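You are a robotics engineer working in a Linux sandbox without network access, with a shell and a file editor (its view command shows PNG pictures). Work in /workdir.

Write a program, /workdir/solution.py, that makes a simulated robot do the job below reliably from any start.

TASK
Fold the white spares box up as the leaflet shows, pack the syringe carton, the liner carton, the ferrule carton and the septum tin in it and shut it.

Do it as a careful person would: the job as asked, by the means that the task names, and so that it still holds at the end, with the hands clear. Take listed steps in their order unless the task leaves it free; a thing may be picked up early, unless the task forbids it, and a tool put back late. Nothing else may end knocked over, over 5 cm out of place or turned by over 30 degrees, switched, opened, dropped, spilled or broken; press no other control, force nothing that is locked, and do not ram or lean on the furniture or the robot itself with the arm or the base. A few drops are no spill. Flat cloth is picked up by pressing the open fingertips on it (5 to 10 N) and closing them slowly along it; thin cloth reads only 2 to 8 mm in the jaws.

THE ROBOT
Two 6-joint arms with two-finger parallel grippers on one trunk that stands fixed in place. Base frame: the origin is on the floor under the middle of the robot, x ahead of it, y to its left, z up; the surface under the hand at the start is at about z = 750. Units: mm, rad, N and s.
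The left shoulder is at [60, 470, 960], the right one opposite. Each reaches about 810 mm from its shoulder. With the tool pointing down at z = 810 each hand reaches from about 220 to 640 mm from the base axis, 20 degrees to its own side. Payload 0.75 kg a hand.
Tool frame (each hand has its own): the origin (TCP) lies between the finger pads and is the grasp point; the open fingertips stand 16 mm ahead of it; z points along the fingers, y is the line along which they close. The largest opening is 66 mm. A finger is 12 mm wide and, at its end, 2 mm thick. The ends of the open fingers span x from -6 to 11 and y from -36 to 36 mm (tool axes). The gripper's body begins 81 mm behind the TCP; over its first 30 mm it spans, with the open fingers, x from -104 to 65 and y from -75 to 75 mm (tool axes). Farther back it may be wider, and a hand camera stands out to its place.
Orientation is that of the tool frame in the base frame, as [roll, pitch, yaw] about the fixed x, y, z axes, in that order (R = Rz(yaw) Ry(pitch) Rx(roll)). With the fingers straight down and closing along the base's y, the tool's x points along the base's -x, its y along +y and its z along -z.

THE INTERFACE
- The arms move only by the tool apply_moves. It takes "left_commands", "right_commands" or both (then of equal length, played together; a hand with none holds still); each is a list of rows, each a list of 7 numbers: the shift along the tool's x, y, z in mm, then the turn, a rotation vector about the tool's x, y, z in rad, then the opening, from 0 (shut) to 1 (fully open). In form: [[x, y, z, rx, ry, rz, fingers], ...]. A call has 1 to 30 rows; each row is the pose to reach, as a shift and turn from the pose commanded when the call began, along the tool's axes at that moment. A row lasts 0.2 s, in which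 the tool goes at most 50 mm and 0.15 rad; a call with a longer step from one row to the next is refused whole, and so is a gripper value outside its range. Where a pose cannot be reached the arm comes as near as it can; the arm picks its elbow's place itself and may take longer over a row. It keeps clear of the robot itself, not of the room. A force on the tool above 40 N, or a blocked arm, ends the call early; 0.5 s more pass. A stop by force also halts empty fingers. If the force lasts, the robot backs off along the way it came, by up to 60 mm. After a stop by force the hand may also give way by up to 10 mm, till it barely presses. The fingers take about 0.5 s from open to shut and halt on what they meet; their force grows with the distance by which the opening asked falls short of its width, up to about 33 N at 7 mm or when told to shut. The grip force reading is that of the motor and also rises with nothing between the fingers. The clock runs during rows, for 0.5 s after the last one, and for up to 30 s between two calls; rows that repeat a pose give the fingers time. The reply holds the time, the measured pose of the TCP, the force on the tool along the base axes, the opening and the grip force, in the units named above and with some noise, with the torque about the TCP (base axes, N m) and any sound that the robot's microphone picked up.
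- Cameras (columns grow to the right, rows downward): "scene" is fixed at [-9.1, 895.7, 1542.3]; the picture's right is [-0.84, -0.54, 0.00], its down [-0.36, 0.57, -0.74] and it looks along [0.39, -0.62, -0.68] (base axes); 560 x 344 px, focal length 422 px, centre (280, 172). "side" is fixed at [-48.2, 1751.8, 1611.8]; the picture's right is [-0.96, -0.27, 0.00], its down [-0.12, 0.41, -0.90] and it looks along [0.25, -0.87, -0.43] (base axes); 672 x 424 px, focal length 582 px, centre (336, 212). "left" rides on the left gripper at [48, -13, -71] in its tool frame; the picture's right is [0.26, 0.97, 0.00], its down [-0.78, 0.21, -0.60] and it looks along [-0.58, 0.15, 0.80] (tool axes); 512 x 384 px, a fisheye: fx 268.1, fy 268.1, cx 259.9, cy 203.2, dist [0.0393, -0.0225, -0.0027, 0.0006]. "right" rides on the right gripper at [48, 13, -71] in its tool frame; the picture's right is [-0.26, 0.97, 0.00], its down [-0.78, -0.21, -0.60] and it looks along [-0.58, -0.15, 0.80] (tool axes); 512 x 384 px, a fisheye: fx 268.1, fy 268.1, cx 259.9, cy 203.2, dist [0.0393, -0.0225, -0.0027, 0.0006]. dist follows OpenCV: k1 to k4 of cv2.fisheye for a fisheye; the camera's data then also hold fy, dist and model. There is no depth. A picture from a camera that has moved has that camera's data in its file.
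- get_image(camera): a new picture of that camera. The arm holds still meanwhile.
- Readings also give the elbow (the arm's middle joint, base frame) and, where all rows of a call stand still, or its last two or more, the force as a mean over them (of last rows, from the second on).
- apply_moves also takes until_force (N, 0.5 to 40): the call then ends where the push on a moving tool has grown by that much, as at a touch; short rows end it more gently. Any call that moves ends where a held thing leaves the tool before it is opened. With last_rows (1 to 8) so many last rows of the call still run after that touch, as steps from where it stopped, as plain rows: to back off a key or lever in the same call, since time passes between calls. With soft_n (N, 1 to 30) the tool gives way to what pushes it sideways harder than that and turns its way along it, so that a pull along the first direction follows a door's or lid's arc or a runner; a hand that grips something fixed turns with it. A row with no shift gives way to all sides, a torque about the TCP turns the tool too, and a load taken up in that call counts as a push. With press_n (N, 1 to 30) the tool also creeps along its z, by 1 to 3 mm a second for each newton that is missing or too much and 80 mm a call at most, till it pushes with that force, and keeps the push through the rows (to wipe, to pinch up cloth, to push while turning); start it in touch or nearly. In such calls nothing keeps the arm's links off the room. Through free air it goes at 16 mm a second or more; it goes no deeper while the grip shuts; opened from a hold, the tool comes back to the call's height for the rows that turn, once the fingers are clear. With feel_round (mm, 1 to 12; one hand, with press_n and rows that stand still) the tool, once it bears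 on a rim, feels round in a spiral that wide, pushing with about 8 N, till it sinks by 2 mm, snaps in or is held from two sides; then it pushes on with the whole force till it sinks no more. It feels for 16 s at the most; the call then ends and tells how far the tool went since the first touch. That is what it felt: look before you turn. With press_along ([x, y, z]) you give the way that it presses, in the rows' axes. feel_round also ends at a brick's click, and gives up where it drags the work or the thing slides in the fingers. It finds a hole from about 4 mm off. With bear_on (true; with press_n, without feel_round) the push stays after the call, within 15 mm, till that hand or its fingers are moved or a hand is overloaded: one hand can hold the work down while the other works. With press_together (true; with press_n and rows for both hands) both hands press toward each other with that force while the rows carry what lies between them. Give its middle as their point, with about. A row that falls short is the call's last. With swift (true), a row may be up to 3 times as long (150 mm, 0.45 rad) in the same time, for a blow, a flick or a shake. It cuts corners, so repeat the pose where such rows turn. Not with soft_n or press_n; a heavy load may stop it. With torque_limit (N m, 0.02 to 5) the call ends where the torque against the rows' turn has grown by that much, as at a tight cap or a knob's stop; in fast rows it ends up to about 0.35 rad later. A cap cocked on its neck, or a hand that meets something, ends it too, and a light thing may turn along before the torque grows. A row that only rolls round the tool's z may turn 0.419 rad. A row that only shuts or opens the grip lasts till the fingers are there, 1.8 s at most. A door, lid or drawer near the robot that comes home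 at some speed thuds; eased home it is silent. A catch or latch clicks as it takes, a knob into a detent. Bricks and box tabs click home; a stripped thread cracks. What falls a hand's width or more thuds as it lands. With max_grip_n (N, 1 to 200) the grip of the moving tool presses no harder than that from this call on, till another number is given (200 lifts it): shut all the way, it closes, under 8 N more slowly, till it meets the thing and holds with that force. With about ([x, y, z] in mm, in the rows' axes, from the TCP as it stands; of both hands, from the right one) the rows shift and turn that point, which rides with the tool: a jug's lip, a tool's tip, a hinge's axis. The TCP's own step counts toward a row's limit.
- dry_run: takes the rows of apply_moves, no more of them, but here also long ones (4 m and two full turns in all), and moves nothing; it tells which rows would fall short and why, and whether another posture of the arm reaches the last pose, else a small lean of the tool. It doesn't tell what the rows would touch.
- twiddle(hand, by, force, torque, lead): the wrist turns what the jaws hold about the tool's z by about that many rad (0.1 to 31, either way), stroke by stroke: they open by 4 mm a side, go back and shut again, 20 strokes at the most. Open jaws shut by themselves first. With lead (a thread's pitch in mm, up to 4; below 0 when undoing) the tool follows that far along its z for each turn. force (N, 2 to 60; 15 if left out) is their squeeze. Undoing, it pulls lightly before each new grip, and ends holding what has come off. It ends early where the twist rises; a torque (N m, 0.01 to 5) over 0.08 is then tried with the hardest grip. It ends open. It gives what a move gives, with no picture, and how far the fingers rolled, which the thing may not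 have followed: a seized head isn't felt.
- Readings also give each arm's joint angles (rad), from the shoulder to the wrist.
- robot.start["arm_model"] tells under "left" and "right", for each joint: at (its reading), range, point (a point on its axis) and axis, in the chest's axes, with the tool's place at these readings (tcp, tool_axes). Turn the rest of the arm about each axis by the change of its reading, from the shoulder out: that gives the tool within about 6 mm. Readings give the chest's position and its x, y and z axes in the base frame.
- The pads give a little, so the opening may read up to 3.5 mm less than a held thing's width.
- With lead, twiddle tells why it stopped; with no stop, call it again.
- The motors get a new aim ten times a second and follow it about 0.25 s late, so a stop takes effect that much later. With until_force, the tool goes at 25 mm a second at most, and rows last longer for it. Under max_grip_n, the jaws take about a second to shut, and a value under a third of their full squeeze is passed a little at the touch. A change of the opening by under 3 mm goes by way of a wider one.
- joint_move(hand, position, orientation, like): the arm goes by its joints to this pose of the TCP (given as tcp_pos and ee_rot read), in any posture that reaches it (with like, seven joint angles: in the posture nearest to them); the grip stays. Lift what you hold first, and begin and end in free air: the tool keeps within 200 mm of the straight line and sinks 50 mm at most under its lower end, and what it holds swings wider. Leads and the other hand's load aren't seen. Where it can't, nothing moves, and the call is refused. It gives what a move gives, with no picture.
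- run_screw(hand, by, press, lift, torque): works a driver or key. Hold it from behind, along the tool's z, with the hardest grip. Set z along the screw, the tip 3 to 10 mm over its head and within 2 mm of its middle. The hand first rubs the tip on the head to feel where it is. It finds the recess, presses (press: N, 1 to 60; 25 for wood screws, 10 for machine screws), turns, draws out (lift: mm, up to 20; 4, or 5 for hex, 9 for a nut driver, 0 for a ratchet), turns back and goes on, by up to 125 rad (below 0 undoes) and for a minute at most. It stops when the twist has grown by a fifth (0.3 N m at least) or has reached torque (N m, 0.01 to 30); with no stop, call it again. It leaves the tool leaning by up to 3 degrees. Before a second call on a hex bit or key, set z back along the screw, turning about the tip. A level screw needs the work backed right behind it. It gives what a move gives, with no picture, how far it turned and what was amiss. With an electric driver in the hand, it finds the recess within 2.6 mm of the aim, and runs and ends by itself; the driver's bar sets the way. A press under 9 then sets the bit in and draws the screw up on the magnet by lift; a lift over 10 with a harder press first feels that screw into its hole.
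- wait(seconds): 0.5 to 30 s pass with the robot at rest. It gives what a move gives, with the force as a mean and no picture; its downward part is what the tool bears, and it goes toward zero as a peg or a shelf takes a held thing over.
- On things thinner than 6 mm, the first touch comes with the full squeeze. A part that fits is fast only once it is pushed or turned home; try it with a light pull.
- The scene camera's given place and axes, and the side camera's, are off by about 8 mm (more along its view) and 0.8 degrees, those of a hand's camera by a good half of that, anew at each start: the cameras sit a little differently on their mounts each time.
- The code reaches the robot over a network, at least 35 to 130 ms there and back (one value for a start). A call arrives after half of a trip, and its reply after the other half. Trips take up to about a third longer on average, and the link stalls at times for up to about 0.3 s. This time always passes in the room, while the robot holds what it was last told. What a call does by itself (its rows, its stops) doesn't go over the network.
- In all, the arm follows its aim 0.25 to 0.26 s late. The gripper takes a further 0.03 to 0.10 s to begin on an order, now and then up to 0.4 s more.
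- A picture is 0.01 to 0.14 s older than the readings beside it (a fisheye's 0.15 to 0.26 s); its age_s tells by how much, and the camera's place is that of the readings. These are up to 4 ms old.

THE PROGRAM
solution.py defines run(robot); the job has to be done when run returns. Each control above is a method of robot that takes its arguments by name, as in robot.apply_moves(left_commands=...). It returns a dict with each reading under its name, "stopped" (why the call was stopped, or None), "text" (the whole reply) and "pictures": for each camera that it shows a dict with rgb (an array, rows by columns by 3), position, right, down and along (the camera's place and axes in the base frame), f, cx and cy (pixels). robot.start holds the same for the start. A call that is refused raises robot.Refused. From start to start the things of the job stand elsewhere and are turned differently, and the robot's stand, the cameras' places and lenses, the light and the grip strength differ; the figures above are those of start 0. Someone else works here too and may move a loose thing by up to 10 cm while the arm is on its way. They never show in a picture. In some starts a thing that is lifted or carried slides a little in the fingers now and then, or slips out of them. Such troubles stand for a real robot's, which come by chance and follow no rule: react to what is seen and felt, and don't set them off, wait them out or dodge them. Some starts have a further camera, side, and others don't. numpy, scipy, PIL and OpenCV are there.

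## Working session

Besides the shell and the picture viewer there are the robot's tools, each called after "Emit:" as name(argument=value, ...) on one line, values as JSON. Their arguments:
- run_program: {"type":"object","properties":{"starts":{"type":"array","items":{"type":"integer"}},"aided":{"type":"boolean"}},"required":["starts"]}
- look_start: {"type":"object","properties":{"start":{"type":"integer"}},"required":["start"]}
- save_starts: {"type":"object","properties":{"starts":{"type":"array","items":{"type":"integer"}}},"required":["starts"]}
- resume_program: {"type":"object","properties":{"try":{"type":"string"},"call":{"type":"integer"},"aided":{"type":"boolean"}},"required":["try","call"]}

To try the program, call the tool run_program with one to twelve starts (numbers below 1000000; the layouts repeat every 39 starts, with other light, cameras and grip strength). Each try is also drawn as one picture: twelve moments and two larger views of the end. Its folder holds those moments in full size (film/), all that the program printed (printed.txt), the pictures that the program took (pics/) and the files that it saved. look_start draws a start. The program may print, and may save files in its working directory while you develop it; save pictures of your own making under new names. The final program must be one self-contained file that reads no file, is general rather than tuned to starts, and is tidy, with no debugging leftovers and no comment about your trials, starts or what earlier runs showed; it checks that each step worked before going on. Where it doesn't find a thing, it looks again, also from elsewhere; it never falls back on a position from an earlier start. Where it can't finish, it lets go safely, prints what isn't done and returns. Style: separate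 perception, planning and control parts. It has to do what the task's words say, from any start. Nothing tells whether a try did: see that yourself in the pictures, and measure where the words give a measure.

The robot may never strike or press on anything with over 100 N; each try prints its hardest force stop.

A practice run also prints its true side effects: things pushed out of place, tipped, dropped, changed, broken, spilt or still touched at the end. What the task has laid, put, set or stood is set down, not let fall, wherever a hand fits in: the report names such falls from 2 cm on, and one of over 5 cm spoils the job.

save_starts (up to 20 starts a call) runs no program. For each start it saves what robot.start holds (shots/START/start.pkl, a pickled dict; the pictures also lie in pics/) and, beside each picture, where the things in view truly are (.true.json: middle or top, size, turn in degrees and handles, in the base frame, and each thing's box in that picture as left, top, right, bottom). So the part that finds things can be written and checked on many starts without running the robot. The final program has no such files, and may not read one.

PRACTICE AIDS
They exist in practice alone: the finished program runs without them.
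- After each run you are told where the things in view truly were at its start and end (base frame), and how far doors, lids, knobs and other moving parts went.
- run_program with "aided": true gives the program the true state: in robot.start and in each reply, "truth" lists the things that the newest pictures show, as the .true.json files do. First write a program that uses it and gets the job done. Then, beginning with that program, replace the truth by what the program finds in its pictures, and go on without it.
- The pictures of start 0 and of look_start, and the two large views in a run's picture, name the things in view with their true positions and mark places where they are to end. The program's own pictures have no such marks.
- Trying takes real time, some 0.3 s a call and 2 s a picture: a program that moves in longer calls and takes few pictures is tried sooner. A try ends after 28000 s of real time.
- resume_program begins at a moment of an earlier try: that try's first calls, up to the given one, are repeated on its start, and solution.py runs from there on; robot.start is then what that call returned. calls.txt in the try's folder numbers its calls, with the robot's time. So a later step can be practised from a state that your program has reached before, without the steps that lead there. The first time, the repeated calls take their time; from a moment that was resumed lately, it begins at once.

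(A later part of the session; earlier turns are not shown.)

```bash
cd /workdir; cat new/i_fold.py
```

```text
# =====================================================================================
# Control: folding
# =====================================================================================

class Folder(Worker):
    """Raises flat flaps from the bench and bends them far enough for them to stay."""

    RAISED = 19.5       # from this angle on a fingertip fits under a flap's edge
    FORK_TILT = -14     # leaning away from the crease keeps the fingers from wedging on a low flap

    def crease(self, name, tilts, leans=(0,)):
        """Gives a function for the crease at the box's place, with the turn of the hand that suits these tilts."""
        ways = [((flip, lean), abs(lean) * 1.5) for lean in leans for flip in (1, -1)]

        def path(way):
            crease = Crease(self.floor, name, way[0], lean=way[1])
            return [crease.step(xz(25 - 0.9 * t, 5 + 0.3 * t), t, 50 - 0.8 * t) for t in tilts]

        flip, lean = ways[self.bench.choose(self.left, ways, path)][0]
        return lambda: Crease(self.floor, name, flip, lean=lean)

    def look_at_flap(self, name, most):
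        crease = self.crease(name, range(-5, 31, 5))
        self.look(self.left, lambda: crease().step(xz(PANELS[name].length - 20, 95), 0, FULL_OPENING),
                  7.0, **{name: np.arange(0, most + 1, 10)})
        return self.angle(name)

    def pinch(self, name):
        """Sets one fingertip on the panel beside the crease and the other on the bench beside the flap's edge,
        squeezes the flap between them and rolls the hand, so that the edge is lifted."""
        arm, robot, crease = self.left, self.robot, self.crease(name, range(-5, 31, 5))()
        n, roll = crease.length * cos(self.angle(name)), 30 if name == "side_r" else 36
        opening, tilt, beside = min(FULL_OPENING, n + 18.5), -4.6, xz(n + 3.5, -CARD / 2)
        robot.travel(arm, [crease.step(beside + z * Z, tilt, opening, OUTER) for z in (30, 7)], speed=100)
        push = robot.press(arm, lambda push: crease.step(beside, tilt, opening, OUTER, push), 22, 14)
        moments = []
        for _ in range(12):
            tilt += 0.45
            robot.move(arm, [crease.step(beside, tilt, opening, OUTER, push)])
            moments.append(crease.frame[:3, 1] @ arm.torque)
            inner, outer = crease.fingertips(arm.pose, arm.width)
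            if len(moments) > 1 and (moments[-1] > min(np.median(moments[:-1]) + 0.45, 0.5) or inner[2] - outer[2] < 2.1):
                break
        squeeze = max(3.1, outer[0] - n + 6.5)
        shut = opening - squeeze
        robot.move(arm, [Step(crease.tool(beside - 0.6 * squeeze * X, tilt, opening - 0.6 * squeeze, OUTER), shut, push)], rest=1)
        pivot, inset = crease.fingertips(arm.aim.T, arm.width + 1)[0], arm.width + 1 - n

        def rolled(by, lift=0):
            span = inset * cos(by) + np.sqrt(n * n - (inset * sin(by))**2)
            return crease.tool(pivot + xz(-by / 12, lift), tilt + by, span, INNER)

        robot.move(arm, [Step(rolled(by), shut, push) for by in (1, 2.5, 4.5, 7, 10, 14, *np.arange(roll, 16, -5)[::-1])], turn=28)
        if arm.squeeze > 1.5:
            robot.wait(3)
        robot.move(arm, [Step(rolled(roll, 3), shut), Step(rolled(roll, 14), FULL_OPENING),
                         crease.step(xz(n / 2, 60), 0.6 * roll, FULL_OPENING)], speed=100)
        self.tracker.expect(name, 18, 8)

    def fork(self, crease):
        """Slips a finger under the raised edge and shuts on the flap while standing it up, till it lies
        along the fingers or is wedged between them. Gives the hold's radius."""
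        arm, robot, angle, tilt = self.left, self.robot, self.angle(crease.name), self.FORK_TILT
        down, outward = xz(sin(tilt), -cos(tilt)), xz(cos(tilt), sin(tilt))

        def tip(a):
            return crease.on_flap(a, crease.length, CARD / 2) + drop * down

        def span(a):
            return (drop * cos(a - tilt) + CARD) / sin(a - tilt)

        def holding(a, squeeze):
            return Step(crease.tool(tip(a), tilt, span(a), OUTER), max(span(a) - squeeze, 0.0), np.interp(a, (38, 60), (0, 5)))

        drop = min((crease.on_flap(angle, crease.length, CARD / 2)[2] - 2.5) / cos(tilt), 22)
        opening = span(angle) + 22
        beside = crease.step(tip(angle) + 7 * outward + 1.8 * Z, tilt, opening, OUTER)
        robot.go(arm, beside.drawn_back(60))
        robot.travel(arm, [beside.drawn_back(mm) for mm in (20, 5)], speed=100)
        robot.move(arm, [beside, holding(angle, -4), holding(angle, 1)], speed=25, rest=1)
        robot.move(arm, [holding(a, 3 + 4 * t) for t, a in zip(np.linspace(0, 1, 12), np.linspace(angle, 90 + tilt, 12))],
                   speed=30, rest=2, late=True)
        if not 0.7 < arm.width < 10.5:
            raise Trouble(f"no hold on {crease.name}")
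        return crease.length - drop

    def bend(self, crease, radius, top):
        """Turns a flap that the fingers have forked about its crease, holds it there a while and lets it go."""
        def holding(a, push=0.0):
            return crease.step(crease.on_flap(a, radius), a - 90, push=push)

        arm, robot, rest = self.left, self.robot, spring_back(top)
        robot.move(arm, [holding(a, 4) for a in np.linspace(90, top, 7)], turn=25, rest=1)
        robot.wait(5)
        robot.move(arm, [holding(a) for a in np.linspace(top, max(rest, 90 + self.FORK_TILT), 7)[1:]], turn=25)
        self.tracker.expect(crease.name, rest, 5)
        self.release(arm, back=50)

    def fold_side(self, name, place):
        self.bring_to(place(), 30)
        if self.angle(name) < self.RAISED:
            return self.pinch(name)
        crease = self.crease(name, range(self.FORK_TILT, 57, 7), (0, -10, 10, -18, 18))()
        self.bend(crease, self.fork(crease), 146)

    def stand_side(self, name, place):
        self.bring_to(place(), 15)
        self.until(lambda: self.look_at_flap(name, 90) > 75, lambda: self.fold_side(name, place), 12, "fold a side up")

    def roll(self, name, top, hold, rest, **folds):
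        """Takes an ear or a wing by its edge and turns it about its crease, far beyond where it is to rest."""
        grip = self.take(name, lambda grip: [grip.step()] + grip.path({name: top}), **folds)
        self.robot.move(self.left, grip.path({name: top}, push=3 if name.startswith("ear") else 0), rest=1)
        self.robot.wait(hold)
        self.robot.move(self.left, [grip.step({name: a}) for a in np.linspace(top, rest, 7)[1:]])
        self.tracker.expect(name, rest, 6)
        self.release(self.left)

    def look_at_ear(self, name):
        middle = PANELS[name].hinge * (0.2, 0.7, 0) + 110 * Z
        self.look(self.left, lambda: self.in_box(middle, -Z, Y), 6.0, **{name: np.arange(0, 101, 10)})
        return self.angle(name)

    def turn_ear_in(self, name, least):
        def turn():
            self.bring_to(self.bench.place_for_ears(), 28)
            self.roll(name, 166, 3, 88)

        self.until(lambda: self.look_at_ear(name) > least, turn, 4, "turn an ear in", act_first=True)

    def fold_sides_and_ears(self):
        self.stand_side("side_r", lambda: self.bench.place_for_right_side(yaw_of(self.floor)))
        self.stand_side("side_l", self.bench.place_for_left_side)
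        for name, least in (("ear_lb", 60), ("ear_rb", 60), ("ear_rf", 78), ("ear_lf", 78)):
            self.turn_ear_in(name, least)


class FrontWall(Worker):
    """The left hand pins the box while the right one sweeps the front wall up and over. Then the left hand
    shuts the double wall, and the right one presses its tabs home."""

    FOLDS = ("front", "top", "inner")
    RISING = [(12, 3, 3), (25, 6, 5), (40, 7, 6), (55, 7, 6), (70, 7, 6), (82, 8, 7)]
    BENDING = [(92, 18, 10), (95, 38, 12), (93, 56, 14), (90, 72, 16), (88, 86, 16)]

    def __init__(self, robot, bench):
        super().__init__(robot, bench)
        self.bent = False

    def state(self):
        return vec(*(self.angle(name) for name in self.FOLDS))

    def expect_wall(self, state, spread):
        for name, angle in zip(self.FOLDS, state):
            self.tracker.expect(name, angle, spread)

    def finger(self, point, opening, push=0.0):
        """A step for the right hand's lower fingertip."""
        return Crease(self.floor, "front", -1, along=-55).step(point, SLANT, opening, OUTER, push)

    def on_wall(self, state, gap=0.0):
        """The right hand's lower fingertip on the inner wall, near its free edge."""
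        slope = sum(state)
        point = front_point(*state, np.interp(slope, (20, 60), (35, 39)), CARD / 2 + gap)
        thickness = Crease.on_flap(180 + SLANT, 2.4) * (slope > 180 + SLANT)
        return self.finger(point + thickness, np.interp(slope, (20, 70), (60, 28)), 0 if gap else np.interp(slope, (138, 185), (0, 10)))

    def astride(self, x, z, opening, push=0.0):
        """A step for the left hand's inner fingertip."""
        return Crease(self.floor, "front", -1, along=48, lean=-22).step(xz(x, z), 0, opening, INNER, push)

    def see(self):
        """Both hands look at the wall."""
        guesses = [{"front": front} for front in range(0, 61, 12)]
        if self.bent:
            states = [(front, *curl) for front in (25, 52) for curl in ((5, 2), (30, 5), (50, 20), (45, 50))] + [(90, 82, 97)]
            guesses = [dict(zip(self.FOLDS, state)) for state in states]
        self.look(self.left, lambda: self.over_box(110, 170), guesses=guesses)
        self.look(self.right, lambda: self.finger(xz(160, 85), FULL_OPENING), 1.5, guesses)

    def pin_floor(self):
        def pin(height, push=0.0):
            return self.in_box((-25, 12, CARD + height), (0, -0.42, -1), Y, 20, push=push)

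        self.robot.go(self.left, pin(90))
        self.robot.travel(self.left, [pin(7)], speed=100)
        self.robot.press(self.left, lambda push: pin(0, push), 16, 14)

    def unpin_floor(self):
        self.robot.move(self.left, [self.left.aim.raised(80)])

    def slip_under(self):
        """The left hand lifts the box by a side, and sets it down with the flat wall on the right hand's lower finger."""
        def finger(beyond, z):
            return self.finger(xz(front_point(*self.state(), PANELS["inner"].length)[0] + beyond, z), FULL_OPENING)

        self.look(self.right, lambda: finger(35, 35), 1.0)
        self.robot.travel(self.right, [finger(10, 20), finger(10, 5)], speed=80)
        grip = self.take("side_l", lambda grip: [grip.step(), grip.step().raised(32)])
        self.robot.move(self.left, [grip.step().raised(32)], speed=60, rest=1, carrying=True)
        self.robot.move(self.right, [finger(-16, 4)], speed=50, rest=1)
        self.robot.move(self.left, [grip.step()], speed=40, rest=1)
        self.release(self.left)

    def approach_wall(self):
        """Brings the right hand's lower fingertip beside the raised wall."""
        self.robot.go(self.right, self.on_wall(self.state(), 14).drawn_back(30))
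        self.robot.travel(self.right, [self.on_wall(self.state(), 6)], speed=60)

    def sweep_path(self):
        """The states of the wall on its way up and over, as far as the right arm reaches; and whether that is all the way."""
        now = self.state()
        states = [np.maximum(state, now) for state in self.RISING + self.BENDING if state[0] > now[0] + 3]
        if self.bent and now[1:].sum() > 35:
            end = vec(89, max(now[1] + 10, 102 - now[2]), now[2] + 10)
            states = [now + t * (end - now) for t in np.linspace(0.2, 1, 5)]
        reached = list(itertools.takewhile(lambda state: self.bench.ease(self.right, [self.on_wall(state)]) > 0.02, states))
        if len(reached) == len(states):
            return states, True
        return [state for state in reached if state[0] < 75], False

    def raise_partly(self, states):
        """Creases the wall so that it stays raised, and the box can go nearer to the right arm."""
        self.robot.move(self.right, [self.on_wall(state) for state in states], speed=60, rest=1)
        self.robot.wait(3)
        self.robot.move(self.right, [self.on_wall(state, 5) for state in states[::-1] if state[0] > 20], speed=90)
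        self.robot.move(self.right, [self.right.aim.drawn_back(50)])
        self.tracker.expect("front", spring_back(states[-1][0]), 8)

    def sweep(self, states):
        """Pushes the wall hard against the ears, whose edges then make both of its upper creases bend.
        At last the fingertip draws back a little, so that the ears can slip flat."""
        right, robot, outward = self.right, self.robot, -self.floor[:3, 1]
        self.bent, robot.clicks = True, 0
        self.expect_wall((52, 50, 25), 5)
        robot.move(right, [self.on_wall(state) for state in states], speed=50, rest=1)
        robot.insist(right, self.on_wall(states[-1]), 8)
        start, aim = right.pose[:3, 3], right.aim
        for mm in (5, 8, 11, 14):
            if (right.pose[:3, 3] - start) @ outward < 3.5:
                robot.move(right, [Step(pose(None, mm * outward) @ aim.T, aim.opening, aim.push)], speed=12, rest=1)

    def shut_wall(self):
        """The left hand goes down astride the double wall, takes the inner wall over from the right hand and swings it home."""
        left, robot = self.left, self.robot
        robot.go(left, self.astride(-41, 80, 56))
        robot.travel(left, [self.astride(-41, 62, 56)], speed=70)
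        robot.move(left, [self.astride(-41, 38, 50, 4)], speed=30, rest=1)
        robot.insist(left, self.astride(-36, 26, 43, 4), 10, speed=25)
        robot.move(self.right, [self.right.aim.raised(8), self.finger(xz(-26, 66), 28)], speed=50)
        robot.move(left, [self.astride(-27, 19, 32), self.astride(-16, 17, 20), self.astride(-6.5, 18, 6)], speed=20, rest=3, late=True)

    def press_home(self):
        """The right hand presses the wall's ridge down while the left one works its sides, till both tabs click."""
        def beside(opening):
            self.robot.move(self.left, [self.astride(-3.4 - opening / 2, 17, opening)], rest=4)

        if self.left.width > 11.5:
            self.robot.move(self.left, [self.astride(-6.5, 21, 4)], speed=15, rest=5)
        for push in (8, 16, 24, 32, 40):
            if self.robot.clicks < 2:
                beside(11.5)
                if self.right.force[2] < 26:
                    self.robot.move(self.right, [self.finger(xz(-26, 48), 28, push)], speed=25, rest=2)
            if self.robot.clicks < 2:
                beside(6)

    def rock(self):
        """Tips the shut wall outward and back, which frees tabs that stand on the floor beside their slots."""
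        frame = Crease(self.floor, "front").frame

        def tipped(angle, opening):
            return Step(frame @ pose(rot(Y, angle)) @ inv(frame) @ self.astride(-3.4 - opening / 2, 17, opening).T, opening)

        self.robot.move(self.right, [self.finger(xz(-26, 66), 28)], speed=40)
        self.robot.move(self.left, [tipped(0, 6), tipped(10, 6), tipped(10, 14), tipped(0, 14), tipped(0, 11.5)], speed=10, turn=12, rest=2)

    def latch(self):
        self.press_home()
        for _ in range(2):
            if self.robot.clicks < 2 and self.left.width < 12.5:
                self.rock()
                self.press_home()
        self.robot.move(self.right, [self.right.aim.raised(15), self.finger(xz(40, 100), 28)], speed=80)
        self.release(self.left, 40, 80)
        self.expect_wall((90, 82, 97) if self.robot.clicks else (52, 45, 50), 3)
        for name in ("side_l", "side_r", "ear_lf", "ear_rf"):
            self.tracker.expect(name, 89, 2 if self.robot.clicks else 5)

    def looks_shut(self):
        return self.angle("front") > 82 and self.angle("top") + self.angle("inner") > 150

    def latch_anew(self):
        self.robot.go(self.right, self.finger(xz(-26, 80), 28))
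        self.robot.go(self.left, self.astride(-20, 80, 33))
        self.robot.move(self.left, [self.astride(-20, 21, 33)], speed=40, rest=1)
        self.latch()

    def roll_over(self):
        if self.looks_shut():
            return self.latch_anew()
        flat = self.state()[0] < 13
        place = self.bench.place_for_front(self.state()[0])
        if not self.is_at(place, 25):
            self.park(self.right)
            self.bring_to(place)
            self.see()
        states, all_the_way = self.sweep_path()
        if not states:
            raise Trouble("the right arm has no room at the front wall")
        if flat:
            self.slip_under()
        self.pin_floor()
        if not flat:
            self.approach_wall()
        if not all_the_way:
            self.raise_partly(states)
            return self.unpin_floor()
        self.sweep(states)
        self.unpin_floor()
        self.shut_wall()
        self.latch()

    def locked(self):
        """Whether both tabs have clicked and the rolled wall stays shut with the hands off it."""
        self.see()
        return self.looks_shut() and self.robot.clicks >= 2

    def fold(self):
        self.bring_to(self.bench.place_for_front(0))
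        self.until(self.locked, self.roll_over, 6, "lock the front wall", act_first=True)
```

```bash
cd /workdir; cat new/h_work.py new/y_job.py
```

```text
# =====================================================================================
# Control: looking, moving the box about, and trying again
# =====================================================================================

class Worker:
    """What all parts of the job need."""

    PARKED = {"left": tool_pose((400, 330, 1010), -Z, Y), "right": tool_pose((330, -380, 960), -Z, Y)}

    def __init__(self, robot, bench):
        self.robot, self.bench = robot, bench
        self.tracker, self.left, self.right = robot.tracker, robot.left, robot.right

    @property
    def floor(self):
        return self.tracker.floor()

    def angle(self, name):
        return self.tracker.angles()[name]

    def in_box(self, point, along, closing, opening=FULL_OPENING, finger=MIDDLE, flip=1, push=0.0):
        """A step given in the frame of the box's floor."""
        return Step(self.floor @ tool_pose(point, along, closing, opening, finger, flip), opening, push)

    def park(self, arm):
        if np.linalg.norm(arm.aim.T[:3, 3] - self.PARKED[arm.side][:3, 3]) > 5:
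            self.robot.go(arm, Step(self.PARKED[arm.side], FULL_OPENING))

    def over_box(self, y=0, height=190):
        return self.in_box((10, y, height), (-0.25, 0, -1), Y)

    def look(self, arm, stand, moved=4.0, guesses=None, **folds):
        """Finds the box and its folds from the step that stand gives for the box's place. It tries each of the guesses,
        or some angles for each fold that is named. Where the box is not seen, or has been moved, it looks again."""
        guesses = guesses or [dict(zip(folds, angles)) for angles in itertools.product(*folds.values())]
        self.tracker.box_may_move(moved, moved / 3)
        others = [lambda: stand().drawn_back(45)] + [lambda y=y: self.over_box(y, 230) for y in (0, 90, -60) if arm is self.left]
        view = stand
        for _ in range(8):
            self.robot.go(arm, Step(view().T, stand().opening))
            before = self.floor
            if self.tracker.see_box(self.robot.picture(arm), arm.side, arm.q, guesses):
                if view is stand and np.abs(self.floor - before)[:3, 3].max() < 15:
                    return
                view = stand
            elif others:
                self.tracker.box_may_move(6, 2)
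                view = others.pop(0)
            else:
                break
        raise Trouble("the box cannot be made out")

    def let_go(self):
        """Frees both hands from whatever they touch, and lifts them."""
        for arm in (self.left, self.right):
            arm.halted()
            away = Step(arm.pose, min(arm.width + 20, FULL_OPENING))
            steps = [away.raised(2), away.raised(2), away.drawn_back(45).raised(15)] if arm.pose[2, 3] < TABLE_Z + 200 else [away]
            for step in steps:
                with suppress(Trouble):
                    self.robot.move(arm, [step], speed=60, rest=1)
        for arm in (self.left, self.right):
            with suppress(Trouble):
                self.robot.jump(arm, arm.pose)
        self.tracker.box_may_move(10, 3)

    def until(self, done, action, tries, aim, act_first=False):
        """Repeats an action till a check finds that it has worked."""
        for attempt in range(tries + 1):
            try:
                if not (act_first and attempt == 0) and done():
                    return
                if attempt < tries:
                    action()
            except Trouble as trouble:
                print(f"Trying again to {aim}: {trouble}")
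                self.let_go()
        raise Trouble(f"could not {aim}")

    def take(self, name, path, **folds):
        """Takes hold of a panel with the left hand, in the way that suits a path best."""
        def grips():
            return grips_on(self.floor, self.tracker.angles(), name)

        def stand(grip):
            return grip.step(opening=40).drawn_back(60)

        way = self.bench.choose(self.left, grips(), lambda grip: [stand(grip)] + path(grip))
        self.look(self.left, lambda: stand(grips()[way][0]), **folds)
        grip = grips()[way][0]
        self.robot.travel(self.left, [grip.step(opening=26).drawn_back(mm) for mm in (35, 0)], speed=80)
        self.robot.open(self.left, 0)
        if not 0.7 < self.left.width < 5:
            raise Trouble(f"no hold on {name}")
        return grip

    def release(self, arm, opening=22, back=60):
        self.robot.open(arm, opening, rest=1)
        self.robot.move(arm, [arm.aim.drawn_back(back)])

    def is_at(self, place, mm=12):
        return np.linalg.norm(self.floor[:2, 3] - place[:2]) < mm and abs(yaw_of(self.floor) - place[2]) < mm / 2

    def drag(self, place):
        """Shifts the box to a place with the fingertips pressed on its floor."""
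        arm, robot = self.left, self.robot
        self.look(arm, lambda: self.in_box((0, 0, 90), -Z, Y))
        robot.travel(arm, [self.in_box((0, 0, CARD + 7), -Z, Y)])
        robot.move(arm, [self.in_box((0, 0, CARD), -Z, Y, push=18)], speed=25, rest=1)
        start, shift = arm.pose[:2, 3], place[:2] - self.floor[:2, 3]
        aim = arm.aim.T
        for _ in range(3):
            short = np.r_[shift - (arm.pose[:2, 3] - start), 0]
            if np.abs(short).max() > 5:
                aim = pose(None, short) @ aim
                robot.move(arm, [Step(aim, push=18)], speed=50, rest=1)
        self.tracker.place_box(*self.floor[:2, 3] + arm.pose[:2, 3] - start, yaw_of(self.floor), 8, 2)
        robot.move(arm, [self.in_box((0, 0, CARD), -Z, Y, push=9), self.in_box((0, 0, 80), -Z, Y)])

    def slide(self, place):
        """Slides the box to a place by an upright side; where the hand can hold none, it drags it."""
        def path(grip):
            goal = flat_pose(*place[:2], grip.floor[2, 3] + 1, place[2])
            shift = [blend(pose(None, Z) @ grip.floor, goal, t) @ inv(grip.floor) for t in np.linspace(0, 1, 6)]
            return [Step(T @ grip.step().T, 0) for T in shift]

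        def ease(name):
            return max(self.bench.ease(self.left, path(grip)) for grip, _ in grips_on(self.floor, self.tracker.angles(), name))

        side = next((name for name in ("side_r", "side_l") if self.angle(name) > 60 and ease(name) > 0.1), None)
        if side is None:
            self.drag(place)
        else:
            self.robot.move(self.left, path(self.take(side, path)), speed=90, turn=20, rest=1, carrying=True)
            self.tracker.place_box(*place, 4, 2)
            self.release(self.left)
        self.look(self.left, lambda: self.over_box(height=130))

    def bring_to(self, place, mm=12):
        self.until(lambda: self.is_at(place, mm), lambda: self.slide(place), 3, "move the box")


class Survey(Worker):
    """Finds the blank, the bench's edge and the tray, and learns how the left hand truly lies."""

    def settle_cameras(self):
        for arm in (self.left, self.right):
            view = View(self.robot.robot.start["pictures"][arm.side])
            for shift in ((30, 0, -20), (60, 30, -50), (0, -40, -50), None):
                if self.tracker.see_fingers(view, arm.side, arm.width) or shift is None:
                    break
                self.robot.jump(arm, pose(None, shift) @ arm.pose)
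                view = self.robot.picture(arm)

    def find_blank(self):
        arm, tracker = self.left, self.tracker
        for x, y in ((370, 300), (390, 230), (400, 380), (430, 300)):
            self.robot.jump(arm, tool_pose((x, y, 1000), (-0.3, 0, -1), Y))
            self.robot.move(arm, [arm.aim], rest=1)
            view = self.robot.picture(arm)
            tracker.find_blank(view, arm.side, arm.q)
            tracker.box_may_move(6, 1)
            if tracker.see_box(view, arm.side, arm.q):
                break
        else:
            raise Trouble("the box's blank was not found")
        tracker.box_may_move(20, 3)
        for stand in (((0, 60, 130), (-0.4, 0, -1), Y), ((-20, 0, 90), (0, -0.3, -1), (-1, 0.5, 0)),
                      ((20, 0, 90), (0, 0.4, -1), X), ((0, -30, 90), -Z, (0.5, 1, 0))):
            if self.bench.ease(arm, [self.in_box(*stand)]) > 0:
                self.look(arm, lambda: self.in_box(*stand), moved=0.0)

    def find_edge(self):
        for x, y in ((370, 270), (400, 200), (420, 330)):
            self.robot.go(self.left, Step(tool_pose((x, y, 960), (-0.65, 0, -1), Y), FULL_OPENING))
            edge = find_bench_edge(self.robot.shot(self.left), y)
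            if edge is not None:
                hidden_by_deck = edge < DECK_X + 15
                self.bench.edge = DECK_X - 12 if hidden_by_deck else edge + 6
                return
        raise Trouble("the bench's edge was not found")

    def find_tray(self):
        shots = []
        self.park(self.right)
        for stands in (((430, 190), (380, 70)), ((470, 90), (340, 0))):
            for x, y in stands:
                self.robot.go(self.left, Step(tool_pose((x, y, 950), (0, -0.1, -1), (1, -0.3, 0)), FULL_OPENING))
                shots.append(self.robot.shot(self.left))
            self.bench.tray = find_tray(shots)
            if self.bench.tray:
                return
        raise Trouble("the tray was not found")


# =====================================================================================
# The job
# =====================================================================================

def stages(robot, bench):
    survey, folder, front, lid, packer, closer = (part(robot, bench) for part in (Survey, Folder, FrontWall, Lid, Packer, Closer))
    return [("setting the cameras", survey.settle_cameras), ("finding the blank", survey.find_blank),
            ("finding the bench's edge", survey.find_edge), ("finding the tray", survey.find_tray),
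            ("folding the sides and ears", folder.fold_sides_and_ears), ("locking the front wall", front.fold),
            ("raising the back wall", lid.raise_back), ("folding the wings and the flap", lid.fold_wings_and_flap),
            ("packing the four things", packer.pack), ("shutting the lid", closer.shut)]


def carry_out(worker, aim, stage):
    """Does a stage of the job, with a second go after letting everything loose; tells whether it worked."""
    for _ in range(2):
        try:
            stage()
            return True
        except Trouble as trouble:
            print(f"Trouble in {aim}: {trouble}")
            worker.let_go()
    return False


def run(robot):
    robot, bench = Robot(robot), Workplace()
    todo = stages(robot, bench)
    while todo and carry_out(Worker(robot, bench), *todo[0]):
        todo.pop(0)
    print("Not done: " + ", ".join(aim for aim, _ in todo) if todo else "The box is folded, packed and shut.")
```

```bash
cd /workdir; cat new/g_arm.py; cat new/z_dev.py; cat mk
```

```text
# =====================================================================================
# Control: true poses become rows, with the joints' lag and the wanted push allowed for
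# =====================================================================================

class Arm:
    """One arm. Friction keeps each joint short of its command, by an amount that is learnt on the way."""

    GIVE = vec(0, 1 / 520e3, 1 / 450e3, 0, 0, 0)    # rad per N mm

    def __init__(self, start, side, chain, eye):
        self.side, self.chain, self.eye = side, chain, eye
        self.read(start)
        self.command = chain.forward(self.q)
        self.aim = Step(self.pose, FULL_OPENING)
        self.q_aim, self.way, self.learnt = self.q.copy(), np.zeros(6), np.zeros((2, 6))
        self.load = None        # the outline of what it carries, in the tool's frame

    def read(self, reply):
        T = pose(Rotation.from_euler("xyz", reply[self.side + "_ee_rot"]).as_matrix(), reply[self.side + "_tcp_pos"])
        rough = np.array(reply[self.side + "_joint angles"])[Chain.USED]
        fine = self.chain.inverse(T, rough)
        self.q = fine if fine is not None and np.abs(fine - rough).max() < 0.02 else rough
        self.width = reply[self.side + "_grip_width"]
        self.squeeze = reply[self.side + "_gripper_force"]
        self.force, self.torque = (np.array(reply[self.side + key]) for key in ("_wrist_force", "_wrist_torque"))

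    @property
    def pose(self):
        return self.eye.tool(self.q)

    def halted(self):
        """After a stop the commanded pose is the measured one."""
        self.command, self.q_aim, self.aim = self.chain.forward(self.q), self.q, Step(self.pose, self.aim.opening)

    def _shares(self):
        return np.array([1 + self.way, 1 - self.way]) / 2

    def lag(self, q):
        """By how much (rad) each joint stays off its command, for the way in which it last moved."""
        weight = self.eye.loads(q)[0]
        usual = np.array([[-2.5, 4, -6, -3, 0, -3], [2.2, 6.5 * weight, 8, 3, 6, 3]]) / 1000
        return ((usual + self.learnt) * self._shares()).sum(0)

    def bend(self, q, step):
        """By how much (rad) the joints must be aimed beyond a step for the tool to push down there."""
        return -step.push * self.chain.jacobian(q, apply(step.T, TIP * Z))[2] * self.GIVE

    def learn(self, gain):
        self.learnt += gain * self._shares() * np.clip(self.q - self.q_aim, -0.015, 0.015)

    def posture(self, T):
        """The joints for a pose, with the wrist bent the usual way if its limits allow; None out of reach."""
        q = self.eye.joints(T, np.zeros(6))
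        if q is None:
            return None
        flipped = self.eye.joints(T, q * (1, 1, 1, 1, -1, 1) - np.pi * np.sign(q) * (0, 0, 0, 1, 0, 1))
        return max((wrap(p, 2 * np.pi) for p in (q, flipped)), key=lambda p: min(self.chain.margin(p), 0.5) + 0.2 * (p[4] > 0))

    def sample(self, steps, speed, turn):
        """Steps for single rows, at speed mm and turn degrees a second at the most."""
        rows, last = [], self.aim
        for step in steps:
            opening = last.opening if step.opening is None else step.opening
            move = to_six(inv(last.T) @ step.T)
            shift = np.linalg.norm(step.T[:3, 3] - last.T[:3, 3]) + 0.4 * abs(step.push - last.push)
            seconds = max(shift / speed, np.degrees(np.linalg.norm(move[3:])) / turn)
            n = max(1, int(np.ceil(seconds / 0.2 - 1e-6)))
            rows += [Step(blend(last.T, step.T, t), opening if opening == 0 else last.opening + t * (opening - last.opening),
                          last.push + t * (step.push - last.push)) for t in np.arange(1, n + 1) / n]
            last = rows[-1]
        return rows

    def commands(self, steps):
        """The poses to command and the openings, one for each step."""
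        planned, q = [], self.q_aim
        for step in steps:
            q = self.eye.joints(step.T, q)
            if self.chain.margin(q) < 0.01:
                raise Trouble(f"the {self.side} arm cannot reach {step.T[:3, 3].round()}")
            planned.append(q)
        out = []
        for step, q in zip(steps, planned):
            self.way = np.clip(self.way + (q - self.q_aim) / 0.0015, -1, 1)
            if step.push > 2:
                self.way[1] = 1
            out.append((self.chain.forward(q - self.lag(q) + self.bend(q, step)), step.opening))
            self.q_aim, self.aim = q, step
        return out


class Robot:
    """Both arms and their cameras."""

    def __init__(self, robot):
        self.robot = robot
        chains = {side: Chain(robot.start, side) for side in ("left", "right")}
        self.tracker = Tracker(chains)
        self.arms = {side: Arm(robot.start, side, chains[side], self.tracker.eyes[side]) for side in chains}
        self.left, self.right = self.arms["left"], self.arms["right"]
        self.reply, self.clicks = robot.start, 0

    def _took(self, reply):
        self.reply = reply
        self.clicks += sum(line.count("click") for line in reply["text"].split("\n") if line.startswith("heard"))
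        for arm in self.arms.values():
            arm.read(reply)

    def _order(self, control, **arguments):
        try:
            self._took(getattr(self.robot, control)(**arguments))
        except self.robot.Refused as refusal:
            raise Trouble(str(refusal)) from refusal

    def _play(self, plans, carrying):
        """Sends each arm's commanded poses, in calls of at most 30 rows. Card that leaves the jaws ends a call,
        and the rest is then sent anew; that is trouble only while something is carried."""
        length = max(len(p) for p in plans.values())
        rows = self._rows({arm: p + p[-1:] * (length - len(p)) for arm, p in plans.items()})
        while True:
            total = len(next(iter(rows.values())))
            n = -(-total // -(-total // 30))
            call = {arm.side + "_commands": [[*map(float, to_six(inv(arm.command) @ T)), float(np.clip(w / FULL_OPENING, 0, 1))]
                                             for T, w in r[:n]] for arm, r in rows.items()}
            self._order("apply_moves", **call)
            stopped = self.reply["stopped"]
            if stopped and (carrying or "left the tool" not in stopped or any(arm.load is not None for arm in plans)):
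                for arm in self.arms.values():
                    arm.halted()
                raise Trouble(stopped)
            if stopped:
                n = max(0, int(re.search(r"row (\d+)", stopped + " row 1").group(1)) - 2)
                for arm in self.arms.values():
                    rows.setdefault(arm, [(arm.command, arm.aim.opening)] * total)
                    arm.command = arm.chain.forward(arm.q)
                rows = self._rows({arm: r[n:] for arm, r in rows.items()})
                continue
            for arm, r in rows.items():
                arm.command = r[n - 1][0]
            for line in self.reply["text"].split("\n"):
                if "out of reach" in line:
                    raise Trouble(line)
            if n == total:
                break
            rows = {arm: r[n:] for arm, r in rows.items()}
        for arm in plans:
            arm.q_aim = arm.chain.inverse(arm.chain.forward(arm.q_aim), arm.q)

    @staticmethod
    def _rows(plans):
        """Splits commanded poses into steps that are short enough for a row."""
        rows = {arm: [] for arm in plans}
        for k in range(len(next(iter(plans.values())))):
            before = {arm: p[k - 1][0] if k else arm.command for arm, p in plans.items()}
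            moves = [to_six(inv(before[arm]) @ p[k][0]) for arm, p in plans.items()]
            n = int(max(max(np.linalg.norm(m[:3]) / 46, np.linalg.norm(m[3:]) / 0.14) for m in moves)) + 1
            for arm, p in plans.items():
                rows[arm] += [(blend(before[arm], p[k][0], t), p[k][1]) for t in np.arange(1, n + 1) / n]
        return rows

    def move(self, arm, steps, speed=150, turn=35, rest=0, late=False, carrying=False):
        self.move_both({arm: steps}, speed, turn, rest, late, carrying)

    def move_both(self, paths, speed=150, turn=35, rest=0, late=False, carrying=False):
        """With late, the fingers get their orders a row later, and so keep in step with the slower arm."""
        plans = {}
        for arm, steps in paths.items():
            rows = arm.sample(steps, speed, turn)
            if late:
                rows = [Step(now.T, before.opening, now.push) for before, now in zip([arm.aim] + rows, rows)] + rows[-1:]
            plans[arm] = arm.commands(rows + rows[-1:] * rest)
        self._play(plans, carrying)

    def travel(self, arm, steps, speed=200, turn=38):
        """A move that ends in free air, where the joints' lag shows."""
        self.move(arm, steps, speed, turn, rest=1)
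        arm.learn(0.5)

    def go(self, arm, step):
        """Goes to a step through free air, over the box."""
        panels = NAMES if arm.load is None else ("floor", "front", "top", "side_l", "side_r")
        self.travel(arm, way_through_air(arm, step, box_points(self.tracker.poses(), panels)), speed=220, turn=40)

    def press(self, arm, step, force, push):
        """Pushes down on something, harder until the force is felt. step gives the step for a push."""
        self.move(arm, [step(push)], speed=25, rest=1)
        for _ in range(4):
            if arm.force[2] > force - 2:
                break
            push += min(force - arm.force[2], 8)
            self.move(arm, [step(push)], speed=25, rest=1)
        return push

    def insist(self, arm, step, most, speed=30):
        """Goes to a step against something that yields, by aiming up to so many mm beyond it."""
        beyond = np.zeros(3)
        for _ in range(4):
            self.move(arm, [Step(pose(None, beyond) @ step.T, step.opening, step.push)], speed=speed, rest=1)
            short = step.T[:3, 3] - arm.pose[:3, 3]
            if np.linalg.norm(short) < 3 or np.linalg.norm(beyond) > most - 1:
                break
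            beyond += short
            beyond *= min(1, most / np.linalg.norm(beyond))

    def open(self, arm, opening, rest=2):
        """Moves the fingers alone."""
        self.move(arm, [Step(arm.aim.T, opening, arm.aim.push)], rest=rest)

    def wait(self, seconds):
        self._order("wait", seconds=seconds)

    def jump(self, arm, T):
        """Goes to a pose by the joints, which also makes the commanded pose known."""
        q = arm.eye.joints(T, arm.q)
        if q is None:
            raise Trouble(f"the {arm.side} arm cannot reach {T[:3, 3].round()}")
        command = arm.chain.forward(q)
        self._order("joint_move", hand=arm.side, position=command[:3, 3].tolist(), like=np.insert(q, 2, 0.0).tolist(),
                    orientation=Rotation.from_matrix(command[:3, :3]).as_euler("xyz").tolist())
        arm.command, arm.q_aim, arm.aim = command, q, Step(T, arm.aim.opening)

    def picture(self, arm):
        return View(self.robot.get_image(camera=arm.side)["pictures"][arm.side])

    def shot(self, arm):
        view = self.picture(arm)
        return Shot(view, self.tracker.camera(view, arm.side, arm.q))


import pickle, time, sys, os, traceback
np.set_printoptions(suppress=True, linewidth=200)
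SHORT = {'left side': 'side_l', 'right side': 'side_r', 'front wall': 'front', 'wall top': 'top', 'inner wall': 'inner', 'back wall': 'back', 'lid': 'lid', 'lid flap': 'flap',
         'left lid wing': 'wing_l', 'right lid wing': 'wing_r', 'left front ear': 'ear_lf', 'left back ear': 'ear_lb', 'right front ear': 'ear_rf', 'right back ear': 'ear_rb'}
LONG = {v: k for k, v in SHORT.items()}
ABBR = dict(side_l='sl', side_r='sr', front='f', top='t', inner='i', back='b', lid='l', flap='fl', wing_l='wl', wing_r='wr', ear_lf='lf', ear_lb='lb', ear_rf='rf', ear_rb='rb')
START = int(os.getcwd().split('start')[-1].split('_')[0]) if 'start' in os.getcwd() else 0
V = START // 39
class Logged:
    def __init__(s, robot):
        s._r = robot; s.start = robot.start; s.Refused = robot.Refused; s.log = [('start', {}, robot.start)]; s.truth = {}; s.n = 0; s.clock = 0; s.cpu = 0; s.shown = {}
        s.take(robot.start)
    def take(s, r):
        s.clock = r.get('clock', s.clock)
        for t in r.get('truth') or []:
            s.truth[t['name'].replace('white spares box', 'box').replace('box ', '')] = (s.n, t)
    def __getattr__(s, k):
        f = getattr(s._r, k)
        def g(**a):
            if s.n > MOST: raise RuntimeError('too many calls')
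            r = f(**a); s.n += 1; s.log.append((k, a, r if k == 'get_image' else {**r, 'pictures': None})); s.take(r); return r
        return g
def where(depth=2):
    names = []
    for f in traceback.extract_stack()[:-depth][::-1]:
        if f.name not in ('_took', '_order', '_play', 'move_both', 'move', 'travel', '<lambda>', 'took', 'open', 'press', 'see_box', 'seen') and len(names) < 2: names.append(f.name)
    return '<'.join(names)
def tstr(L):
    b = L.truth.get('box'); out = ''
    if b: out = f"{b[1]['centre'][0]:.0f},{b[1]['centre'][1]:.0f},{b[1]['centre'][2] - 751:.0f},y{b[1]['yaw']:.0f}" + ('' if b[0] == L.n else '?')
    for k, h in SHORT.items():
        if k in L.truth:
            a = round(L.truth[k][1]['now'])
            if a != L.shown.get(h, 0): out += f" {ABBR[h]}={a}"; L.shown[h] = a
    return out
def instrument(R):
    L, tr = R.robot, R.tracker; took, see = R._took, tr.see_box; last = {}
    def _took(reply):
        took(reply); B = inv(tr.floor()); s = ''
        for arm in R.arms.values():
            p = apply(B @ arm.pose, (2.6, 0, TIP)); key = (*p.round(0), round(arm.width))
            if key != last.get(arm.side) or arm.aim.push: s += f"{arm.side[0].upper()}({p[0]:.0f},{p[1]:.1f},{p[2]:.1f} w{arm.width:.1f} g{arm.squeeze:.0f} F{arm.force[2]:.0f}) "
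            last[arm.side] = key
        print(L.n, f"{L.clock:.0f}s", where(), s + '|', tstr(L), *[l for l in reply['text'].split('\n') if l.startswith('heard')], ('STOP ' + reply['stopped'][:90]) if reply['stopped'] else '')
    def seen(view, side, near, guesses=({},)):
        pickle.dump(dict(x=tr.belief.x, P=tr.belief.P, side=side, near=near, guesses=guesses, n=L.n), open(f'see_{L.n}.pkl', 'wb'))
        t = time.process_time(); ok = see(view, side, near, guesses); B = tr.floor(); s = ''
        b = L.truth.get('box')
        if b: s = f"d({B[0, 3] - b[1]['centre'][0]:.0f},{B[1, 3] - b[1]['centre'][1]:.0f},y{yaw_of(B) - b[1]['yaw']:.0f})"
        for h, a in tr.angles().items():
            t0 = L.truth.get(LONG[h]); true = t0[1]['now'] if t0 else None
            if h in guesses[0] or (true is not None and abs(a - true) > 4): s += f" {ABBR[h]}{a:.0f}" + (f"/{true:.0f}" + ('' if t0[0] == L.n else '?') + ('!!' if abs(a - true) > 4 else '') if t0 else '')
        print(L.n, 'SEE', where(), side[0], 'ok' if ok else 'FAIL', f"{tr.quality[0]:.0f} {tr.quality[1]:.2f} {time.process_time() - t:.1f}s at {B[0, 3]:.0f},{B[1, 3]:.0f},y{yaw_of(B):.0f}", s); return ok
    R._took, tr.see_box = _took, seen
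    global find_thing
    find = find_thing
    def found(shot, thing, bench):
        fit = find(shot, thing, bench); t = L.truth.get(thing.name)
        if fit and where().split('<')[0] != 'survey' or fit and fit[1] < 4: print(L.n, 'THING', thing.name[:4], fit[0].middle.round(), f"y{fit[0].yaw % 180:.0f} w{fit[0].size[1]:.0f} m{fit[1]:.1f}", t and (fit[0].middle - t[1]['centre'][:2]).round(), t and f"z{t[1]['centre'][2]:.0f} tilt{t[1].get('tilt')}", apply(inv(tr.floor()), (*fit[0].middle, 0))[:2].round())
        return fit
    find_thing = found
    pick = Packer.pick
    def picked(s, arm, thing, hold, turn):
        print(L.n, 'PICK', arm.side, thing.name, 'width', hold.width, 'tilt', round(np.degrees(np.arccos(-hold.T[2, 2]))), 'turn', turn); return pick(s, arm, thing, hold, turn)
    Packer.pick = picked
def save_state(R, bench, tag):
    d = dict(x=R.tracker.belief.x, P=R.tracker.belief.P, start={k: v for k, v in R.robot.start.items() if k != 'pictures'}, truth=R.robot.truth, n=R.robot.n, clicks=R.clicks,
             edge=bench.edge, tray=bench.tray and (bench.tray.middle, bench.tray.yaw, bench.tray.size),
             arms={s: dict(command=a.command, aim=(a.aim.T, a.aim.opening, a.aim.push), q_aim=a.q_aim, way=a.way, learnt=a.learnt) for s, a in R.arms.items()})
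    pickle.dump(d, open(f'state_{tag}.pkl', 'wb')); print('STATE', tag, 'call', R.robot.n, f"{R.robot.clock:.0f}s cpu {time.process_time():.0f} real {time.time() - T0:.0f}")
def load_state(L, path):
    d = pickle.load(open(path, 'rb')); now = L.start; L.start = {**d['start'], **now}; R = Robot(L); bench = Workplace()
    R.tracker.belief.x, R.tracker.belief.P = d['x'], d['P']; L.truth = {**d['truth'], **L.truth}; L.n = d['n']; R.clicks = d['clicks']
    bench.edge, bench.tray = d['edge'], d['tray'] and Patch(*d['tray'])
    for s, a in R.arms.items():
        a.__dict__.update(d['arms'][s]); a.aim = Step(*a.aim)
    return R, bench
RESUME, LAST, T0, MOST = None, None, time.time(), 950
def run(robot):
    global RESUME, LAST
    sys.stdout = open('more.txt', 'w', buffering=1)
    if isinstance(RESUME, dict): RESUME = None if robot.start['clock'] < 1 else RESUME[START]
    if isinstance(LAST, tuple): LAST = LAST[bool(RESUME)]
    L = Logged(robot); R, bench = load_state(L, RESUME) if RESUME else (Robot(L), Workplace()); instrument(R)
    tags = 'cameras blank edge tray ears front back wings pack shut'.split(); todo = [(t, s) for t, (_, s) in zip(tags, stages(R, bench))]
    if RESUME: todo = todo[tags.index(RESUME.split('state_')[1][:-4]) + 1:]
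    try:
        for tag, stage in todo:
            if not carry_out(Worker(R, bench), tag, stage): raise Trouble('gave up ' + tag)
            save_state(R, bench, tag)
            if tag == 'tray':
                t = L.truth.get('grey picking tray'); print('BENCH edge', round(bench.edge), 'tray', bench.tray.middle, bench.tray.yaw, t and (t[1]['centre'], t[1]['yaw'] % 180))
            if tag == LAST: break
        print('DONE')
    except Trouble as e: print('TROUBLE', e)
    except Exception: print('CRASH', traceback.format_exc())
    finally: pickle.dump(L.log, open('log.pkl', 'wb'))
#!/bin/bash
# mk [python lines to append]
cd /workdir; cat new/[a-y]_*.py new/z_dev.py > solution.py; for l in "$@"; do if [ -f "$l" ]; then cat "$l"; else echo "$l"; fi; done >> solution.py; python3 -m py_compile solution.py && echo ok
```

```bash
cd /workdir; python3 sw.py 095; cat sw.py; cat tq; grep -n "truth" new/[a-y]*.py
```

```text
321 224 d(-2,-1,y-1) before sl82 sr81 lf85 rf83 f7 t3 i3 | after sl79 sr79 lf118 rf125 f95 t47 i30 R(-53,-24.7,72.6 w27.5 g0 F16)
321 268 d(-2,-0,y1) before sl83 sr80 lf95 rf94 f53 t29 i28 | after sl83 sr83 lf107 rf106 f92 t45 i49 R(-53,-27.2,65.9 w27.4 g0 F12)
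323 250 d(4,1,y-1) before sl82 sr84 lf85 rf85 f33 t1 i1 | after sl82 sr82 lf108 rf112 f92 t50 i38 R(-55,-24.9,68.7 w26.4 g0 F13)
326 236 d(1,3,y1) before sl83 sr84 lf85 rf88 f6 t3 i2 | after sl90 sr90 lf99 rf99 f89 t85 i17 R(-54,-27.4,60.7 w27.7 g0 F9)
328 261 d(3,4,y1) before sl81 sr82 lf85 rf86 f34 t1 i1 | after sl81 sr81 lf116 rf123 f94 t53 i29 R(-55,-23.3,73.9 w27.1 g0 F15)
328 287 d(5,3,y1) before sl84 sr82 lf91 rf94 f52 t28 i27 | after sl84 sr89 lf96 rf114 f91 t53 i51 R(-54,-23.8,61.4 w26.6 g0 F12)
339 239 d(1,1,y-0) before sl82 sr77 lf84 rf82 f32 t1 i1 | after sl73 sr73 lf133 rf141 f100 t49 i17 R(-54,-23.9,78.6 w27.4 g0 F19)
339 282 d(2,2,y-0) before sl76 sr74 lf91 rf91 f68 t38 i10 | after sl80 sr80 lf110 rf112 f94 t43 i37 R(-52,-26.7,77.4 w26.7 g0 F20)
341 279 d(1,-1,y-1) before sl81 sr83 lf78 rf87 f6 t3 i2 | after sl83 sr83 lf109 rf106 f92 t49 i42 R(-54,-25.9,68.1 w26.5 g0 F15)
348 340 d(2,6,y1) before sl82 sr81 lf86 rf86 f39 t1 i1 | after sl80 sr80 lf120 rf126 f95 t51 i28 R(-54,-23.3,74.6 w26.8 g0 F16)
348 382 d(3,6,y0) before sl83 sr81 lf90 rf93 f63 t36 i30 | after sl84 sr87 lf97 rf114 f91 t53 i45 R(-54,-27.6,64.7 w26.2 g0 F13)
348 423 d(2,6,y1) before sl84 sr83 lf88 rf88 f53 t53 i50 | after sl91 sr92 lf116 rf123 f80 t56 i55 R(-54,-28.9,62.6 w26.1 g0 F14)
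349 241 d(-2,1,y0) before sl82 sr82 lf88 rf85 f7 t3 i3 | after sl85 sr85 lf102 rf104 f90 t64 i28 R(-56,-24.1,67.4 w27.0 g0 F10)
import re,sys,glob
for f in sorted(glob.glob(f'runs/{sys.argv[1]}_start*/more.txt')):
    st={}; out=[]; prev=None; d=''
    for line in open(f):
        if ' SEE ' in line:
            m=re.search(r'd\(\S+\)',line); d=m.group(0) if m else ''
            continue
        m=re.match(r'(\d+) \d+s (\w+)\S* (.*)\| (\S*)(.*)',line)
        if not m: continue
        before=dict(st); st.update({k:int(v) for k,v in re.findall(r'(\w+)=(-?\d+)',m.group(5).split('STOP')[0])})
        if prev and prev.startswith(('pin_floor','approach_wall')) and m.group(2) in ('roll_over','sweep'):
            R=re.search(r'R\(.*?\)',m.group(3))
            print(f.split('start')[1][:3], m.group(1), d, 'before', *[f"{k}{before.get(k,0)}" for k in 'sl sr lf rf f t i'.split()], '| after', *[f"{k}{st.get(k,0)}" for k in 'sl sr lf rf f t i'.split()], R and R.group(0))
        prev=m.group(2) if m.group(2)!='go' else prev
#!/usr/bin/env python3
# tq RUN START FROM TO : compact trace
import sys,re,os
run,start,a,b=sys.argv[1],sys.argv[2],int(sys.argv[3]),int(sys.argv[4])
W=int(os.environ.get('W',150)); SKIP=os.environ.get('SKIP','go let_go jump wait release').split()
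on=False; last={}; box=None; carry={}
for line in open(f'/workdir/runs/{run}_start{start}/more.txt'):
    line=line.rstrip(); m=re.match(r'(\d+) ',line)
    if m: on=a<=int(m.group(1))<=b
    if not on: continue
    m=re.match(r'(\d+) \d+s (\w+)\S* (.*)\| (\S*)(.*)',line)
    if not m:
        line=re.sub(r' at \d+,-?\d+,y-?\d+','',line); line=re.sub(r' \d+\.\ds','',line); line=line.replace('look<','').replace(' ok','')
        print(line[:W]); continue
    n,name,hands,bx,rest=m.groups(); out=''
    angles=dict(re.findall(r'(\w+)=(-?\d+)',rest.split('STOP')[0])); carry.update(angles); rest=re.sub(r' ?\w+=-?\d+','',rest)
    if name in SKIP and 'STOP' not in rest and 'heard' not in rest: continue
    for h,x,y,z,w,g,F in re.findall(r'([LR])\((\S+),(\S+),(\S+) w(\S+) g(\S+) F(\S+)\)',hands):
        v=[float(t) for t in (x,y,z,w,F)]
        if h not in last or max(abs(p-q)*k for p,q,k in zip(v,last[h],(1,1,1,1,.5)))>2.4:
            last[h]=v; out+=f"{h}({v[0]:.0f},{v[1]:.0f},{v[2]:.0f} w{v[3]:.0f}"+(f" g{g}" if float(g)>1 else '')+f" F{F}) "
    v=[float(t) for t in re.findall(r'-?\d+',bx)]
    if v and (box is None or max(abs(p-q) for p,q in zip(v,box))>2): box=v; out+='@'+bx+' '
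    out+=' '.join(f'{k}{v}' for k,v in carry.items() if k not in os.environ.get('HIDE','sl rf lb rb').split()); carry={}
    rest=re.sub(r'stopped in row \d+ ','',rest).replace('the force on the tool passed its limit','force')[:40]
    if out.strip() or rest.strip(): print((f'{n} {name[:9]} {out}{rest}')[:W])
```

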